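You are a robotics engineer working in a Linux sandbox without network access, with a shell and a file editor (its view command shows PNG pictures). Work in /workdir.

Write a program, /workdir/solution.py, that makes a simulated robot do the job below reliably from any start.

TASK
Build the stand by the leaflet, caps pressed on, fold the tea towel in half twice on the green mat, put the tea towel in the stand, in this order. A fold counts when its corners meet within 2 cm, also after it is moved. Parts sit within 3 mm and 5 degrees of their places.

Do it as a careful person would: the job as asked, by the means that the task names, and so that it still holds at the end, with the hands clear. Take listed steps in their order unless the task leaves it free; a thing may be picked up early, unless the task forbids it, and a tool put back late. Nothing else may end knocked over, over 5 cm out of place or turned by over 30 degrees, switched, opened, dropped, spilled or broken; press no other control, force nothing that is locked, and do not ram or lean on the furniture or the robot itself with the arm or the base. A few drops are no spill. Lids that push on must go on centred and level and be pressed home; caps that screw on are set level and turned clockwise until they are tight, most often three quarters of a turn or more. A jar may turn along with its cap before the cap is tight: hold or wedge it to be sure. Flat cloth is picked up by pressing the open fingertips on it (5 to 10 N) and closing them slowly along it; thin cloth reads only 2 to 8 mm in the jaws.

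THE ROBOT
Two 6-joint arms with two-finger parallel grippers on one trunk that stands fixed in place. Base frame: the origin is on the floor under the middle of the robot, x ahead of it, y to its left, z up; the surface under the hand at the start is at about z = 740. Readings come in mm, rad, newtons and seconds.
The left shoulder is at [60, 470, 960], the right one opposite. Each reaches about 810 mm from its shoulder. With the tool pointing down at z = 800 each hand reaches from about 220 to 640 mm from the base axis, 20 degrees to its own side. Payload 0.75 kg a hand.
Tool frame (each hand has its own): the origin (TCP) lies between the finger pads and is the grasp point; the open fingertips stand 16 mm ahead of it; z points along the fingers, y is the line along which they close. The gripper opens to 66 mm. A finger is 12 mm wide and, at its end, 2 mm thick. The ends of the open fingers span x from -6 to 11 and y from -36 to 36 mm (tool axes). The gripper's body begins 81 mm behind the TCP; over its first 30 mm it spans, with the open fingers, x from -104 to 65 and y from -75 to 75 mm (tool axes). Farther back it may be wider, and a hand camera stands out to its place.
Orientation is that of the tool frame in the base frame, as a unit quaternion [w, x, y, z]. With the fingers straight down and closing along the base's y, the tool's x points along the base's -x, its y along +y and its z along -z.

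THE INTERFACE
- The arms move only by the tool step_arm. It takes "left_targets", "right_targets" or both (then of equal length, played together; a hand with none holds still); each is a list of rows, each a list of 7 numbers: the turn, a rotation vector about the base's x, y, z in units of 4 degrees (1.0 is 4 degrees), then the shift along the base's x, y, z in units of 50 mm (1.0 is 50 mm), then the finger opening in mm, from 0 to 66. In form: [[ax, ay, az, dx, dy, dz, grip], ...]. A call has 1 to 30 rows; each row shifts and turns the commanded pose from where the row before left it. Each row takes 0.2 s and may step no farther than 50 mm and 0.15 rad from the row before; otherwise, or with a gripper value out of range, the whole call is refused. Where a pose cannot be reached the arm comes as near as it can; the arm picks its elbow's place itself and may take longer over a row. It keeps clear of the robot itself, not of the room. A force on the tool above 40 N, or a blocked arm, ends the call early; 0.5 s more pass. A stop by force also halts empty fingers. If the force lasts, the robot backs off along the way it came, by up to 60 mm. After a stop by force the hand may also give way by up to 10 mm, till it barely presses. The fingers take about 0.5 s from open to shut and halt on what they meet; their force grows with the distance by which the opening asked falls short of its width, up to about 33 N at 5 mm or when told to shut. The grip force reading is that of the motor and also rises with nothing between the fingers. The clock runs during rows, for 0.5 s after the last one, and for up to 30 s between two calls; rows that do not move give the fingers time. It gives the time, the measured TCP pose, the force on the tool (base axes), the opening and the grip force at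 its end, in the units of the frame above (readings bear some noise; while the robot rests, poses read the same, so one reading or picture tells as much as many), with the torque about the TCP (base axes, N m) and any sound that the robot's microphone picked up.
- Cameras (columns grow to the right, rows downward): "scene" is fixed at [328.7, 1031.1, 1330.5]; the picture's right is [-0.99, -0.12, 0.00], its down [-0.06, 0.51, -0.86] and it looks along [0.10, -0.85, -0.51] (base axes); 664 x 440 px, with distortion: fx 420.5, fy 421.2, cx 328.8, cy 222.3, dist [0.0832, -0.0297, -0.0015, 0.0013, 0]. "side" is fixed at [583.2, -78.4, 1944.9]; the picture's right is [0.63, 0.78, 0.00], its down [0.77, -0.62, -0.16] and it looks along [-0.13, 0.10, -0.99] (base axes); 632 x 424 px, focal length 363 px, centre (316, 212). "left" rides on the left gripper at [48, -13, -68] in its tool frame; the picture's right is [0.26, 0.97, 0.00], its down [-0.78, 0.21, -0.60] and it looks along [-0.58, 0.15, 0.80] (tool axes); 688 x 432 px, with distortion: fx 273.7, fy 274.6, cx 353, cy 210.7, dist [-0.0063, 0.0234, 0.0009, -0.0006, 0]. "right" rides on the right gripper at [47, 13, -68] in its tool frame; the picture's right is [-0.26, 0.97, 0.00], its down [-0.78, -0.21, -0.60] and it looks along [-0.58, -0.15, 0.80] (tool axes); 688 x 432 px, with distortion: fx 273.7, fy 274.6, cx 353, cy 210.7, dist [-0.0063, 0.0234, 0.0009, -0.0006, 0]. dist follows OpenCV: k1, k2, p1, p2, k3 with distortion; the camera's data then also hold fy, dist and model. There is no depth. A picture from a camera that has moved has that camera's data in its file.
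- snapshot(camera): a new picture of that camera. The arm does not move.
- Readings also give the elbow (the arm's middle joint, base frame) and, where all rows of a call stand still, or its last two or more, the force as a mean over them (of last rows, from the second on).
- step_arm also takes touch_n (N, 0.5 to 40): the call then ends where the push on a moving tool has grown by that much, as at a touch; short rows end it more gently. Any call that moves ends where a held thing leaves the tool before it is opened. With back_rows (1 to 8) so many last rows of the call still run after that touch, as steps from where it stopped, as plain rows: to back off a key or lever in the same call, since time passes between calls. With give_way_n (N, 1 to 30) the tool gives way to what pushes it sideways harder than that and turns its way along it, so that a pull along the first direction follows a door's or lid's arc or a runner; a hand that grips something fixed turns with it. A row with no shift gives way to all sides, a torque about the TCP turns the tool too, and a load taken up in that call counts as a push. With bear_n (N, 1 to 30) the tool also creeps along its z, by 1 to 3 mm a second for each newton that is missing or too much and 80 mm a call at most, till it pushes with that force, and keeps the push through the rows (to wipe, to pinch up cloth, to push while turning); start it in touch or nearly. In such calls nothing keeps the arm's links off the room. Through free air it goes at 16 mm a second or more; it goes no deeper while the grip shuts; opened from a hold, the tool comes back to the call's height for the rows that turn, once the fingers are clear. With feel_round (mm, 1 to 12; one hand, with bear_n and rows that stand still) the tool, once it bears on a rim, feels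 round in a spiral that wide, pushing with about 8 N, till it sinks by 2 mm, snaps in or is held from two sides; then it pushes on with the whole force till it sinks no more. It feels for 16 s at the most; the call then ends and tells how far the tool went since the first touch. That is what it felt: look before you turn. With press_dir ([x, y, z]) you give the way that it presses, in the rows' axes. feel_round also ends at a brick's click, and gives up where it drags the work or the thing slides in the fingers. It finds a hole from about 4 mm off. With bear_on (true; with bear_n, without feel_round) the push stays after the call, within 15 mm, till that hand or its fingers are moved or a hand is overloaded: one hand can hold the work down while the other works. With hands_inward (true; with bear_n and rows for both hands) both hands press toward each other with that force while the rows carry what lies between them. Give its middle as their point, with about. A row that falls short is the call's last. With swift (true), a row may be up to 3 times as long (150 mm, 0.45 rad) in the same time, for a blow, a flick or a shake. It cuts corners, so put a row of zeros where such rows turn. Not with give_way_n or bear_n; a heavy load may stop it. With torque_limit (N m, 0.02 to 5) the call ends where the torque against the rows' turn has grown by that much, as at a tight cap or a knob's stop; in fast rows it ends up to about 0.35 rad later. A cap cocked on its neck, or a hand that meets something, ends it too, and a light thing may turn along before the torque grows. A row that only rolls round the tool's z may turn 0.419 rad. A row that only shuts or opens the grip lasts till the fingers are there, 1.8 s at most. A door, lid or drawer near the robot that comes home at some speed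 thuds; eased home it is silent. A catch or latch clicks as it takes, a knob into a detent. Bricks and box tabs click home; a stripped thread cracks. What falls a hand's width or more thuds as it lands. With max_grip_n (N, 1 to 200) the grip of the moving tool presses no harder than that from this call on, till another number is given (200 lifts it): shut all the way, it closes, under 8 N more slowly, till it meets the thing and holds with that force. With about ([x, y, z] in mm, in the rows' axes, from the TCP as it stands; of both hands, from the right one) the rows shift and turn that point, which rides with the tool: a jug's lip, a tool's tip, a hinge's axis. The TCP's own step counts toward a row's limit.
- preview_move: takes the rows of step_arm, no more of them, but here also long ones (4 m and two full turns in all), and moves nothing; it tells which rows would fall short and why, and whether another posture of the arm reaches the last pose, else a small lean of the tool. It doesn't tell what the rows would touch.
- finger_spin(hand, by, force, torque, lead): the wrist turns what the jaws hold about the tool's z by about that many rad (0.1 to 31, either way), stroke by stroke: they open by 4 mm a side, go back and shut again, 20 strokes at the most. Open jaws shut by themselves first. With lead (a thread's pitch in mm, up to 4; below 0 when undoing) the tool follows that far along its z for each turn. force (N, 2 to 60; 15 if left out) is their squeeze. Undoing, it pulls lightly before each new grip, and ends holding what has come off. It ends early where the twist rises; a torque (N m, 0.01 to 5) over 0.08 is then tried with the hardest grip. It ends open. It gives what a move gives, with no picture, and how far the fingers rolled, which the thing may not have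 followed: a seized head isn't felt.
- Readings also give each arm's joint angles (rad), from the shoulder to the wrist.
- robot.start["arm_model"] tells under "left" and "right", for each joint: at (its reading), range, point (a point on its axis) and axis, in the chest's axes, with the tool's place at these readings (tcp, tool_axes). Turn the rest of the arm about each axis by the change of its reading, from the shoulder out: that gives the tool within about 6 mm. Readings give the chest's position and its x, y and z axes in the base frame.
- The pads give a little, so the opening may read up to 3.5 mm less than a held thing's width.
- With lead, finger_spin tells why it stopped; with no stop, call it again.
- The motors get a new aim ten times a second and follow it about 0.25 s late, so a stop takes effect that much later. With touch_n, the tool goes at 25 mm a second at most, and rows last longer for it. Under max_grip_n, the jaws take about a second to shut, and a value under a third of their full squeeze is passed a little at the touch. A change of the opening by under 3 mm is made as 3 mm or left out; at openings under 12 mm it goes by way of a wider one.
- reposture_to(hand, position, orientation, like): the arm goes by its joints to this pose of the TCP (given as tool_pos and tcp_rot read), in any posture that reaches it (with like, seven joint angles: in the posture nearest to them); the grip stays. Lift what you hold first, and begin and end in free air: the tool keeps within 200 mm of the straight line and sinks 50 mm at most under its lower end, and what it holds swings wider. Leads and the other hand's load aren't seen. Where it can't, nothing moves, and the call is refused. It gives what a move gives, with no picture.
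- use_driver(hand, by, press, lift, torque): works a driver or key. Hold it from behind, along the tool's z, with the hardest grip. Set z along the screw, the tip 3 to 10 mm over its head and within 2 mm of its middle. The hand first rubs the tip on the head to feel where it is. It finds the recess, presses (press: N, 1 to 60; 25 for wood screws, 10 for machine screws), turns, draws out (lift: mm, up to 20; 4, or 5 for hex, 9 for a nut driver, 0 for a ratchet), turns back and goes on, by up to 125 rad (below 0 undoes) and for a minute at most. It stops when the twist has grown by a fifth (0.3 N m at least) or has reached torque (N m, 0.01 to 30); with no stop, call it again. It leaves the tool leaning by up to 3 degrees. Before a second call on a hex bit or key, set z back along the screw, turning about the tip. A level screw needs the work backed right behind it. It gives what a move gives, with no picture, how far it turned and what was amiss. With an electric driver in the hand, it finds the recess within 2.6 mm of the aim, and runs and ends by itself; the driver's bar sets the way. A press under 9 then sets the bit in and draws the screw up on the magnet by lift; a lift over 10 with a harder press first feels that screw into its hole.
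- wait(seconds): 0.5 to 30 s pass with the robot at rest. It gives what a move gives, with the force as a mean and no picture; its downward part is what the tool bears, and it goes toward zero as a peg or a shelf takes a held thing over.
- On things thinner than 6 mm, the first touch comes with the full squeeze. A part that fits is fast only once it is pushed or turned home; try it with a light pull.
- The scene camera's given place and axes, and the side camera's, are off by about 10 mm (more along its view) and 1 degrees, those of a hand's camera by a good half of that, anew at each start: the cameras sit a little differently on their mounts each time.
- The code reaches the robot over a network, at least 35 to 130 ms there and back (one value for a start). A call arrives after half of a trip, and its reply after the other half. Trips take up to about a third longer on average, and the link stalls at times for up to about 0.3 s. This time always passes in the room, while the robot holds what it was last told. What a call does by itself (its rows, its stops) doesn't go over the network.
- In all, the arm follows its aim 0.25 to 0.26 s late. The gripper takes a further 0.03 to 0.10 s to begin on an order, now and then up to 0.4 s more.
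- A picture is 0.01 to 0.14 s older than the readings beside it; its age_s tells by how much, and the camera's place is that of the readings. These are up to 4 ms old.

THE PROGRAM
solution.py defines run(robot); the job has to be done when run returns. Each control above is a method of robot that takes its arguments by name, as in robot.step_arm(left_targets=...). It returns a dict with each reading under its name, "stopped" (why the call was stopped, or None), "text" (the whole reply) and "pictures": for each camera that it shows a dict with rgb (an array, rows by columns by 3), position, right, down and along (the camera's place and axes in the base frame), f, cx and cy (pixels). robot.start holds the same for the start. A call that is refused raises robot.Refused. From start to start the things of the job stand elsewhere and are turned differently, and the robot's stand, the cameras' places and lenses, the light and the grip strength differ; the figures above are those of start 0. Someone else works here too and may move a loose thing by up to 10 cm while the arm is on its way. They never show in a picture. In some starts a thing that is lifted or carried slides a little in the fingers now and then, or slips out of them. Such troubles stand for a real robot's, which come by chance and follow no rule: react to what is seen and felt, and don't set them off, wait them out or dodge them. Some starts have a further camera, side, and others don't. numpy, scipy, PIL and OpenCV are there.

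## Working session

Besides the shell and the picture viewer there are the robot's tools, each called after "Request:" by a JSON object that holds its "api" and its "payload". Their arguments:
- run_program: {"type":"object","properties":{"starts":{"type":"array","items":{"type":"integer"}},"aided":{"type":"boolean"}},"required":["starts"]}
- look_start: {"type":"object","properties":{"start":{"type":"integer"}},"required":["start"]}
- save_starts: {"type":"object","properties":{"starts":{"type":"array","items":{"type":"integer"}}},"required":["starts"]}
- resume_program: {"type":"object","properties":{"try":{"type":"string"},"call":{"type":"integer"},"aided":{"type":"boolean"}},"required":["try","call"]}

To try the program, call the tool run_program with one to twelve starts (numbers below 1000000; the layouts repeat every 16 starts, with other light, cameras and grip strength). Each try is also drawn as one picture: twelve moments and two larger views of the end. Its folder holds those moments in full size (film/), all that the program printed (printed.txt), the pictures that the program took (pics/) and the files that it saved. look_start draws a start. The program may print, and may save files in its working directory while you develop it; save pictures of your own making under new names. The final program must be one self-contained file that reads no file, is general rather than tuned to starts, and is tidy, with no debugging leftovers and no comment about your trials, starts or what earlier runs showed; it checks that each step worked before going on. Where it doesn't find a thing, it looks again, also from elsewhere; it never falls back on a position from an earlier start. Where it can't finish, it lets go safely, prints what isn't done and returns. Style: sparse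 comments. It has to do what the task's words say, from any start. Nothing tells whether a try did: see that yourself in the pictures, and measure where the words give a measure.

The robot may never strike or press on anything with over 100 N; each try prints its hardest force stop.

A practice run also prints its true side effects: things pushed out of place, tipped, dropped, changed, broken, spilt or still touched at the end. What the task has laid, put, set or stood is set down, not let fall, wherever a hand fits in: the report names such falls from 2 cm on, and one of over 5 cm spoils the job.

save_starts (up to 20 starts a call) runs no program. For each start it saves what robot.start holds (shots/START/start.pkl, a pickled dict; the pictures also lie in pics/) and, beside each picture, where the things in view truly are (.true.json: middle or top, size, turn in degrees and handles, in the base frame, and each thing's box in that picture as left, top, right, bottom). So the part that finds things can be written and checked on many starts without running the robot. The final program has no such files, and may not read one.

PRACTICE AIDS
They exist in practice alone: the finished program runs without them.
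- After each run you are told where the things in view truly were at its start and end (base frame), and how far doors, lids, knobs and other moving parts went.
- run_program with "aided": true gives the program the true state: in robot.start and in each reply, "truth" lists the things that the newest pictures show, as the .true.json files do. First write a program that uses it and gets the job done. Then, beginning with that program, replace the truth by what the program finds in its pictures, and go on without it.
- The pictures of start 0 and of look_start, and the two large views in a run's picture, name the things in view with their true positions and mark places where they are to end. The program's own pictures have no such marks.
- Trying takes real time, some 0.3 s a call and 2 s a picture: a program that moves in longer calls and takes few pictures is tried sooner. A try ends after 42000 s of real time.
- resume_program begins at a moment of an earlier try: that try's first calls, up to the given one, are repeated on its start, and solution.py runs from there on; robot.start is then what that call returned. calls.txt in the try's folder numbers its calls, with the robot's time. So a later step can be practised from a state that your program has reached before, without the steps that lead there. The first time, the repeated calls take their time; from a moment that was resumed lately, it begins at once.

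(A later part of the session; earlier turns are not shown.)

Request:
{"api": "run_program", "payload": {"starts": [0,4,7,13,16,20,25,29], "aided": true}}

```text
start 0: the program ran to its end; ended at 423 s after 273 calls; force stops 0; side effects: none; picture: runs/129_start0/film.png
truly, at the start (base frame, mm): stand middle [499.0, -344.0, 779.0], turned -98.0 degrees; long slat middle [328.0, 432.0, 754.0], turned -87.0 degrees; long slat middle [371.0, 435.0, 754.0], turned -87.0 degrees; long slat middle [414.0, 437.0, 754.0], turned -87.0 degrees; long slat middle [457.0, 440.0, 754.0], turned -87.0 degrees; short slat middle [497.0, 482.0, 754.0], turned -87.0 degrees; short slat middle [540.0, 484.0, 754.0], turned -87.0 degrees; short slat middle [583.0, 486.0, 754.0], turned -87.0 degrees; short slat middle [628.0, 520.0, 754.0], turned 86.0 degrees; price board middle [499.0, -344.0, 778.0], turned -98.0 degrees; dowel cap middle [514.0, 295.0, 758.0], turned -160.0 degrees; dowel cap middle [628.0, 310.0, 758.0], turned -46.0 degrees; tea towel middle [433.0, 32.0, 741.0], its own corners [[327.0, 261.0, 741.0], [262.0, -134.0, 733.0], [532.0, -190.0, 741.0], [599.0, 205.0, 741.0]], 100% lying open; green mat top [485.0, 30.0, 740.0], turned -90.0 degrees; stand top [499.0, -344.0, 752.0], turned -98.0 degrees
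truly, at the end (base frame, mm): stand middle [499.0, -344.0, 779.0], turned -98.0 degrees; long slat middle [328.0, 432.0, 754.0], turned -87.0 degrees; long slat middle [371.0, 435.0, 754.0], turned -87.0 degrees; long slat middle [414.0, 437.0, 754.0], turned -87.0 degrees; long slat middle [457.0, 440.0, 754.0], turned -87.0 degrees; short slat middle [497.0, 482.0, 754.0], turned -87.0 degrees; short slat middle [540.0, 484.0, 754.0], turned -87.0 degrees; short slat middle [583.0, 486.0, 754.0], turned -87.0 degrees; short slat middle [628.0, 520.0, 754.0], turned 86.0 degrees; price board middle [499.0, -344.0, 778.0], turned -98.0 degrees; dowel cap middle [514.0, 295.0, 758.0], turned -160.0 degrees; dowel cap middle [628.0, 310.0, 758.0], turned -46.0 degrees; tea towel middle [370.0, 23.0, 745.0], its own corners [[449.0, 105.0, 741.0], [438.0, 107.0, 752.0], [449.0, 109.0, 745.0], [445.0, 103.0, 743.0]], 26% lying open; green mat top [485.0, 30.0, 740.0], turned -90.0 degrees; stand top [499.0, -344.0, 752.0], turned -98.0 degrees; slat board middle [478.0, 441.0, 744.0], turned -87.0 degrees

start 4: the program ran to its end; ended at 483 s after 307 calls; force stops 0; side effects: none; picture: runs/129_start4/film.png
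truly, at the start (base frame, mm): stand middle [430.0, -313.0, 779.0], turned -94.0 degrees; long slat middle [283.0, 462.0, 754.0], turned -87.0 degrees; long slat middle [326.0, 464.0, 754.0], turned -87.0 degrees; long slat middle [368.0, 467.0, 754.0], turned -87.0 degrees; long slat middle [411.0, 469.0, 754.0], turned -87.0 degrees; short slat middle [452.0, 511.0, 754.0], turned -87.0 degrees; short slat middle [494.0, 514.0, 754.0], turned -87.0 degrees; short slat middle [537.0, 516.0, 754.0], turned -87.0 degrees; short slat middle [580.0, 518.0, 754.0], turned -87.0 degrees; price board middle [430.0, -313.0, 778.0], turned -94.0 degrees; dowel cap middle [518.0, 356.0, 758.0], turned 86.0 degrees; dowel cap middle [741.0, 383.0, 749.0], turned -113.0 degrees; tea towel middle [420.0, 69.0, 741.0], its own corners [[259.0, 263.0, 741.0], [296.0, -135.0, 741.0], [572.0, -121.0, 741.0], [535.0, 279.0, 741.0]], 100% lying open; green mat top [435.0, 30.0, 740.0], turned -90.0 degrees; stand top [430.0, -313.0, 752.0], turned -94.0 degrees; slat board middle [433.0, 470.0, 744.0], turned -87.0 degrees
truly, at the end (base frame, mm): stand middle [430.0, -313.0, 779.0], turned -94.0 degrees; long slat middle [283.0, 462.0, 754.0], turned -87.0 degrees; long slat middle [326.0, 464.0, 754.0], turned -87.0 degrees; long slat middle [368.0, 467.0, 754.0], turned -87.0 degrees; long slat middle [411.0, 469.0, 754.0], turned -87.0 degrees; short slat middle [452.0, 511.0, 754.0], turned -87.0 degrees; short slat middle [494.0, 514.0, 754.0], turned -87.0 degrees; short slat middle [537.0, 516.0, 754.0], turned -87.0 degrees; short slat middle [580.0, 518.0, 754.0], turned -87.0 degrees; price board middle [430.0, -313.0, 778.0], turned -94.0 degrees; dowel cap middle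 [518.0, 356.0, 758.0], turned 86.0 degrees; dowel cap middle [741.0, 383.0, 749.0], turned -113.0 degrees; tea towel middle [371.0, 77.0, 745.0], its own corners [[446.0, 162.0, 741.0], [439.0, 157.0, 760.0], [441.0, 160.0, 743.0], [442.0, 158.0, 743.0]], 27% lying open; green mat top [435.0, 30.0, 740.0], turned -90.0 degrees; stand top [430.0, -313.0, 752.0], turned -94.0 degrees; slat board middle [433.0, 470.0, 744.0], turned -87.0 degrees

start 7: the program ran to its end; ended at 414 s after 275 calls; force stops 0; side effects: none; picture: runs/129_start7/film.png
truly, at the start (base frame, mm): stand middle [449.0, -460.0, 779.0], turned -70.0 degrees; long slat middle [282.0, 308.0, 754.0], turned -89.0 degrees; long slat middle [325.0, 309.0, 754.0], turned -89.0 degrees; long slat middle [368.0, 309.0, 754.0], turned -89.0 degrees; long slat middle [411.0, 310.0, 754.0], turned -89.0 degrees; short slat middle [453.0, 350.0, 754.0], turned -89.0 degrees; short slat middle [496.0, 351.0, 754.0], turned -89.0 degrees; short slat middle [539.0, 351.0, 754.0], turned -89.0 degrees; short slat middle [745.0, 324.0, 745.0], turned -96.0 degrees; price board middle [449.0, -460.0, 778.0], turned -70.0 degrees; dowel cap middle [508.0, 181.0, 758.0], turned -2.0 degrees; dowel cap middle [688.0, 157.0, 749.0], turned 123.0 degrees; tea towel middle [411.0, -118.0, 741.0], its own corners [[320.0, 117.0, 741.0], [229.0, -273.0, 741.0], [496.0, -346.0, 741.0], [588.0, 44.0, 741.0]], 100% lying open; green mat top [435.0, -120.0, 740.0], turned -90.0 degrees; stand top [449.0, -460.0, 752.0], turned -70.0 degrees; slat board middle [432.0, 310.0, 744.0], turned -89.0 degrees
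truly, at the end (base frame, mm): stand middle [449.0, -460.0, 779.0], turned -70.0 degrees; long slat middle [282.0, 308.0, 754.0], turned -89.0 degrees; long slat middle [325.0, 309.0, 754.0], turned -89.0 degrees; long slat middle [368.0, 309.0, 754.0], turned -89.0 degrees; long slat middle [411.0, 310.0, 754.0], turned -89.0 degrees; short slat middle [453.0, 350.0, 754.0], turned -89.0 degrees; short slat middle [496.0, 351.0, 754.0], turned -89.0 degrees; short slat middle [539.0, 351.0, 754.0], turned -89.0 degrees; short slat middle [745.0, 324.0, 745.0], turned -96.0 degrees; price board middle [449.0, -460.0, 778.0], turned -70.0 degrees; dowel cap middle [508.0, 181.0, 758.0], turned -2.0 degrees; dowel cap middle [688.0, 157.0, 749.0], turned 123.0 degrees; tea towel middle [367.0, -69.0, 745.0], its own corners [[444.0, 13.0, 741.0], [441.0, 19.0, 752.0], [444.0, 20.0, 745.0], [440.0, 9.0, 743.0]], 27% lying open; green mat top [435.0, -120.0, 740.0], turned -90.0 degrees; stand top [449.0, -460.0, 752.0], turned -70.0 degrees; slat board middle [432.0, 310.0, 744.0], turned -89.0 degrees

start 13: the program ran to its end; ended at 435 s after 291 calls; force stops 0; side effects: none; picture: runs/129_start13/film.png
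truly, at the start (base frame, mm): stand middle [410.0, -343.0, 779.0], turned -89.0 degrees; long slat middle [281.0, 477.0, 754.0], turned -93.0 degrees; long slat middle [324.0, 475.0, 754.0], turned -93.0 degrees; long slat middle [367.0, 472.0, 754.0], turned -93.0 degrees; long slat middle [409.0, 470.0, 754.0], turned -93.0 degrees; short slat middle [746.0, 437.0, 745.0], turned 68.0 degrees; short slat middle [497.0, 506.0, 754.0], turned -93.0 degrees; short slat middle [539.0, 504.0, 754.0], turned -93.0 degrees; short slat middle [582.0, 502.0, 754.0], turned -93.0 degrees; price board middle [410.0, -343.0, 778.0], turned -89.0 degrees; dowel cap middle [452.0, 323.0, 758.0], turned -36.0 degrees; dowel cap middle [568.0, 324.0, 758.0], turned 119.0 degrees; tea towel middle [412.0, -16.0, 741.0], its own corners [[233.0, 162.0, 741.0], [308.0, -231.0, 742.0], [582.0, -190.0, 741.0], [507.0, 205.0, 741.0]], 100% lying open; green mat top [435.0, 30.0, 740.0], turned -90.0 degrees; stand top [410.0, -343.0, 752.0], turned -89.0 degrees; slat board middle [431.0, 469.0, 744.0], turned -93.0 degrees
truly, at the end (base frame, mm): stand middle [410.0, -343.0, 779.0], turned -89.0 degrees; long slat middle [281.0, 477.0, 754.0], turned -93.0 degrees; long slat middle [324.0, 475.0, 754.0], turned -93.0 degrees; long slat middle [367.0, 472.0, 754.0], turned -93.0 degrees; long slat middle [409.0, 470.0, 754.0], turned -93.0 degrees; short slat middle [746.0, 437.0, 745.0], turned 68.0 degrees; short slat middle [497.0, 506.0, 754.0], turned -93.0 degrees; short slat middle [539.0, 504.0, 754.0], turned -93.0 degrees; short slat middle [582.0, 502.0, 754.0], turned -93.0 degrees; price board middle [410.0, -343.0, 778.0], turned -89.0 degrees; dowel cap middle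 [452.0, 323.0, 758.0], turned -36.0 degrees; dowel cap middle [568.0, 324.0, 758.0], turned 119.0 degrees; tea towel middle [369.0, 29.0, 745.0], its own corners [[448.0, 111.0, 741.0], [439.0, 117.0, 752.0], [447.0, 122.0, 743.0], [442.0, 106.0, 743.0]], 27% lying open; green mat top [435.0, 30.0, 740.0], turned -90.0 degrees; stand top [410.0, -343.0, 752.0], turned -89.0 degrees; slat board middle [431.0, 469.0, 744.0], turned -93.0 degrees

start 16: the program ran to its end; ended at 436 s after 280 calls; force stops 4, the hardest at 40 N; side effects: none; picture: runs/129_start16/film.png
truly, at the start (base frame, mm): stand middle [499.0, -344.0, 779.0], turned -98.0 degrees; long slat middle [328.0, 432.0, 754.0], turned -87.0 degrees; long slat middle [371.0, 435.0, 754.0], turned -87.0 degrees; long slat middle [414.0, 437.0, 754.0], turned -87.0 degrees; long slat middle [457.0, 440.0, 754.0], turned -87.0 degrees; short slat middle [497.0, 482.0, 754.0], turned -87.0 degrees; short slat middle [540.0, 484.0, 754.0], turned -87.0 degrees; short slat middle [583.0, 486.0, 754.0], turned -87.0 degrees; short slat middle [628.0, 520.0, 754.0], turned 86.0 degrees; price board middle [499.0, -344.0, 778.0], turned -98.0 degrees; dowel cap middle [514.0, 295.0, 758.0], turned -160.0 degrees; dowel cap middle [628.0, 310.0, 758.0], turned -46.0 degrees; tea towel middle [433.0, 32.0, 741.0], its own corners [[327.0, 261.0, 741.0], [262.0, -134.0, 733.0], [532.0, -190.0, 741.0], [599.0, 205.0, 741.0]], 100% lying open; green mat top [485.0, 30.0, 740.0], turned -90.0 degrees; stand top [499.0, -344.0, 752.0], turned -98.0 degrees
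truly, at the end (base frame, mm): stand middle [499.0, -344.0, 779.0], turned -98.0 degrees; long slat middle [328.0, 432.0, 754.0], turned -87.0 degrees; long slat middle [371.0, 435.0, 754.0], turned -87.0 degrees; long slat middle [414.0, 437.0, 754.0], turned -87.0 degrees; long slat middle [457.0, 440.0, 754.0], turned -87.0 degrees; short slat middle [497.0, 482.0, 754.0], turned -87.0 degrees; short slat middle [540.0, 484.0, 754.0], turned -87.0 degrees; short slat middle [583.0, 486.0, 754.0], turned -87.0 degrees; short slat middle [628.0, 520.0, 754.0], turned 86.0 degrees; price board middle [499.0, -344.0, 778.0], turned -98.0 degrees; dowel cap middle [514.0, 295.0, 758.0], turned -160.0 degrees; dowel cap middle [628.0, 310.0, 758.0], turned -46.0 degrees; tea towel middle [367.0, 38.0, 744.0], its own corners [[444.0, 121.0, 741.0], [436.0, 122.0, 749.0], [442.0, 133.0, 742.0], [443.0, 113.0, 743.0]], 28% lying open; green mat top [485.0, 30.0, 740.0], turned -90.0 degrees; stand top [499.0, -344.0, 752.0], turned -98.0 degrees; slat board middle [478.0, 441.0, 744.0], turned -87.0 degrees
Stopped at matching the corners: a move was stopped: stopped in row 12 (left hand): the force on the tool passed its limit at 40 N (the readings are from after the stop); the commanded pose is now the measured one. Not done: matching the corners.

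start 20: the program ran to its end; ended at 471 s after 295 calls; force stops 4, the hardest at 41 N; side effects: none; picture: runs/129_start20/film.png
truly, at the start (base frame, mm): stand middle [430.0, -313.0, 779.0], turned -94.0 degrees; long slat middle [283.0, 462.0, 754.0], turned -87.0 degrees; long slat middle [326.0, 464.0, 754.0], turned -87.0 degrees; long slat middle [368.0, 467.0, 754.0], turned -87.0 degrees; long slat middle [411.0, 469.0, 754.0], turned -87.0 degrees; short slat middle [452.0, 511.0, 754.0], turned -87.0 degrees; short slat middle [494.0, 514.0, 754.0], turned -87.0 degrees; short slat middle [537.0, 516.0, 754.0], turned -87.0 degrees; short slat middle [580.0, 518.0, 754.0], turned -87.0 degrees; price board middle [430.0, -313.0, 778.0], turned -94.0 degrees; dowel cap middle [518.0, 356.0, 758.0], turned 86.0 degrees; dowel cap middle [741.0, 383.0, 749.0], turned -113.0 degrees; tea towel middle [420.0, 69.0, 741.0], its own corners [[259.0, 263.0, 741.0], [296.0, -135.0, 741.0], [572.0, -121.0, 741.0], [535.0, 279.0, 741.0]], 100% lying open; green mat top [435.0, 30.0, 740.0], turned -90.0 degrees; stand top [430.0, -313.0, 752.0], turned -94.0 degrees; slat board middle [433.0, 470.0, 744.0], turned -87.0 degrees
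truly, at the end (base frame, mm): stand middle [430.0, -313.0, 779.0], turned -94.0 degrees; long slat middle [283.0, 462.0, 754.0], turned -87.0 degrees; long slat middle [326.0, 464.0, 754.0], turned -87.0 degrees; long slat middle [368.0, 467.0, 754.0], turned -87.0 degrees; long slat middle [411.0, 469.0, 754.0], turned -87.0 degrees; short slat middle [452.0, 511.0, 754.0], turned -87.0 degrees; short slat middle [494.0, 514.0, 754.0], turned -87.0 degrees; short slat middle [537.0, 516.0, 754.0], turned -87.0 degrees; short slat middle [580.0, 518.0, 754.0], turned -87.0 degrees; price board middle [430.0, -313.0, 778.0], turned -94.0 degrees; dowel cap middle [518.0, 356.0, 758.0], turned 86.0 degrees; dowel cap middle [741.0, 383.0, 749.0], turned -113.0 degrees; tea towel middle [372.0, 72.0, 745.0], its own corners [[450.0, 154.0, 741.0], [445.0, 152.0, 748.0], [448.0, 175.0, 747.0], [446.0, 147.0, 743.0]], 28% lying open; green mat top [435.0, 30.0, 740.0], turned -90.0 degrees; stand top [430.0, -313.0, 752.0], turned -94.0 degrees; slat board middle [433.0, 470.0, 744.0], turned -87.0 degrees
Stopped at matching the corners: a move was stopped: stopped in row 14 (left hand): the force on the tool passed its limit at 40 N (the readings are from after the stop); the commanded pose is now the measured one. Not done: matching the corners.

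start 25: the program ran to its end; ended at 450 s after 291 calls; force stops 4, the hardest at 42 N; side effects: none; picture: runs/129_start25/film.png
truly, at the start (base frame, mm): stand middle [501.0, -383.0, 779.0], turned -77.0 degrees; long slat middle [338.0, 394.0, 754.0], turned -93.0 degrees; long slat middle [381.0, 392.0, 754.0], turned -93.0 degrees; long slat middle [423.0, 390.0, 754.0], turned -93.0 degrees; long slat middle [466.0, 388.0, 754.0], turned -93.0 degrees; short slat middle [511.0, 426.0, 754.0], turned -93.0 degrees; short slat middle [754.0, 363.0, 745.0], turned 103.0 degrees; short slat middle [596.0, 421.0, 754.0], turned -93.0 degrees; short slat middle [639.0, 419.0, 754.0], turned -93.0 degrees; price board middle [501.0, -383.0, 778.0], turned -77.0 degrees; dowel cap middle [548.0, 357.0, 758.0], turned 177.0 degrees; dowel cap middle [642.0, 241.0, 758.0], turned -170.0 degrees; tea towel middle [525.0, -4.0, 741.0], its own corners [[364.0, 190.0, 741.0], [401.0, -208.0, 741.0], [677.0, -194.0, 741.0], [640.0, 206.0, 741.0]], 100% lying open; green mat top [485.0, -20.0, 740.0], turned -90.0 degrees; stand top [501.0, -383.0, 752.0], turned -77.0 degrees; slat board middle [488.0, 387.0, 744.0], turned -93.0 degrees
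truly, at the end (base frame, mm): stand middle [501.0, -383.0, 779.0], turned -77.0 degrees; long slat middle [338.0, 394.0, 754.0], turned -93.0 degrees; long slat middle [381.0, 392.0, 754.0], turned -93.0 degrees; long slat middle [423.0, 390.0, 754.0], turned -93.0 degrees; long slat middle [466.0, 388.0, 754.0], turned -93.0 degrees; short slat middle [511.0, 426.0, 754.0], turned -93.0 degrees; short slat middle [754.0, 363.0, 745.0], turned 103.0 degrees; short slat middle [596.0, 421.0, 754.0], turned -93.0 degrees; short slat middle [639.0, 419.0, 754.0], turned -93.0 degrees; price board middle [501.0, -383.0, 778.0], turned -77.0 degrees; dowel cap middle [548.0, 357.0, 758.0], turned 177.0 degrees; dowel cap middle [642.0, 241.0, 758.0], turned -170.0 degrees; tea towel middle [373.0, 28.0, 745.0], its own corners [[449.0, 111.0, 741.0], [442.0, 112.0, 752.0], [446.0, 131.0, 741.0], [446.0, 108.0, 743.0]], 29% lying open; green mat top [485.0, -20.0, 740.0], turned -90.0 degrees; stand top [501.0, -383.0, 752.0], turned -77.0 degrees; slat board middle [488.0, 387.0, 744.0], turned -93.0 degrees
Stopped at matching the corners: a move was stopped: stopped in row 12 (left hand): the force on the tool passed its limit at 41 N (the readings are from after the stop); the commanded pose is now the measured one. Not done: matching the corners.

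start 29: the program ran to its end; ended at 459 s after 300 calls; force stops 4, the hardest at 42 N; side effects: none; picture: runs/129_start29/film.png
truly, at the start (base frame, mm): stand middle [410.0, -343.0, 779.0], turned -89.0 degrees; long slat middle [281.0, 477.0, 754.0], turned -93.0 degrees; long slat middle [324.0, 475.0, 754.0], turned -93.0 degrees; long slat middle [367.0, 472.0, 754.0], turned -93.0 degrees; long slat middle [409.0, 470.0, 754.0], turned -93.0 degrees; short slat middle [746.0, 437.0, 745.0], turned 68.0 degrees; short slat middle [497.0, 506.0, 754.0], turned -93.0 degrees; short slat middle [539.0, 504.0, 754.0], turned -93.0 degrees; short slat middle [582.0, 502.0, 754.0], turned -93.0 degrees; price board middle [410.0, -343.0, 778.0], turned -89.0 degrees; dowel cap middle [452.0, 323.0, 758.0], turned -36.0 degrees; dowel cap middle [568.0, 324.0, 758.0], turned 119.0 degrees; tea towel middle [412.0, -16.0, 741.0], its own corners [[233.0, 162.0, 741.0], [308.0, -231.0, 742.0], [582.0, -190.0, 741.0], [507.0, 205.0, 741.0]], 100% lying open; green mat top [435.0, 30.0, 740.0], turned -90.0 degrees; stand top [410.0, -343.0, 752.0], turned -89.0 degrees
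truly, at the end (base frame, mm): stand middle [410.0, -343.0, 779.0], turned -89.0 degrees; long slat middle [281.0, 477.0, 754.0], turned -93.0 degrees; long slat middle [324.0, 475.0, 754.0], turned -93.0 degrees; long slat middle [367.0, 472.0, 754.0], turned -93.0 degrees; long slat middle [409.0, 470.0, 754.0], turned -93.0 degrees; short slat middle [746.0, 437.0, 745.0], turned 68.0 degrees; short slat middle [497.0, 506.0, 754.0], turned -93.0 degrees; short slat middle [539.0, 504.0, 754.0], turned -93.0 degrees; short slat middle [582.0, 502.0, 754.0], turned -93.0 degrees; price board middle [410.0, -343.0, 778.0], turned -89.0 degrees; dowel cap middle [452.0, 323.0, 758.0], turned -36.0 degrees; dowel cap middle [568.0, 324.0, 758.0], turned 119.0 degrees; tea towel middle [371.0, 51.0, 744.0], its own corners [[457.0, 122.0, 741.0], [446.0, 127.0, 751.0], [456.0, 145.0, 746.0], [451.0, 118.0, 743.0]], 28% lying open; green mat top [435.0, 30.0, 740.0], turned -90.0 degrees; stand top [410.0, -343.0, 752.0], turned -89.0 degrees; slat board middle [431.0, 469.0, 744.0], turned -93.0 degrees
Stopped at matching the corners: a move was stopped: stopped in row 12 (left hand): the force on the tool passed its limit at 42 N (the readings are from after the stop); the commanded pose is now the measured one. Not done: matching the corners.
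```

```bash
cd /workdir && wc -l src/*.py
```

```text
   116 src/a_geom.py
   314 src/b_arm.py
   220 src/c_shot.py
   129 src/d_fit.py
   347 src/e_find.py
   128 src/f_hand.py
   464 src/g_build.py
   457 src/h_towel.py
    43 src/i_run.py
  2218 total
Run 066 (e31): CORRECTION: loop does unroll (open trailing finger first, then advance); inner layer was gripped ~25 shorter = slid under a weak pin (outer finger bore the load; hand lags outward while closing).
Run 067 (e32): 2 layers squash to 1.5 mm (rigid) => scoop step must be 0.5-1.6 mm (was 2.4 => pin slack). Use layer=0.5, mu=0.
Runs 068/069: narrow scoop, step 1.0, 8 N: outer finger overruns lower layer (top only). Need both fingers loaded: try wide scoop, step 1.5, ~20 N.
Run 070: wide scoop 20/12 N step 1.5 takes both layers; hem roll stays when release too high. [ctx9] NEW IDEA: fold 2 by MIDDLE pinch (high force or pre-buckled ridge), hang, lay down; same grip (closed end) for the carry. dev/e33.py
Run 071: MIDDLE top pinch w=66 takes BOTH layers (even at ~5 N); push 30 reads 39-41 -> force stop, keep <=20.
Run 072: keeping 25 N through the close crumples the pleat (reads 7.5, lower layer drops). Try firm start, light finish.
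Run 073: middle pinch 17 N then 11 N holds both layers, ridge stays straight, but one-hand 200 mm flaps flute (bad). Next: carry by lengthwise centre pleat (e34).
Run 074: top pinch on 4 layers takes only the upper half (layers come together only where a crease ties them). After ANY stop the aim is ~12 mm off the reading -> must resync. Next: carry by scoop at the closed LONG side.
Run 075: closed-long-side scoop (w64, layer .7, 14 N) takes 4 layers 3/3, but in the hang the lower half's open end curls under (50). Ideas: closed END grip + comb over the price board toward robot; or corners in hand.
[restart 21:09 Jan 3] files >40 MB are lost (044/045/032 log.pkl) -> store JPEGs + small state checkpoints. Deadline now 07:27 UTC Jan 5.
```

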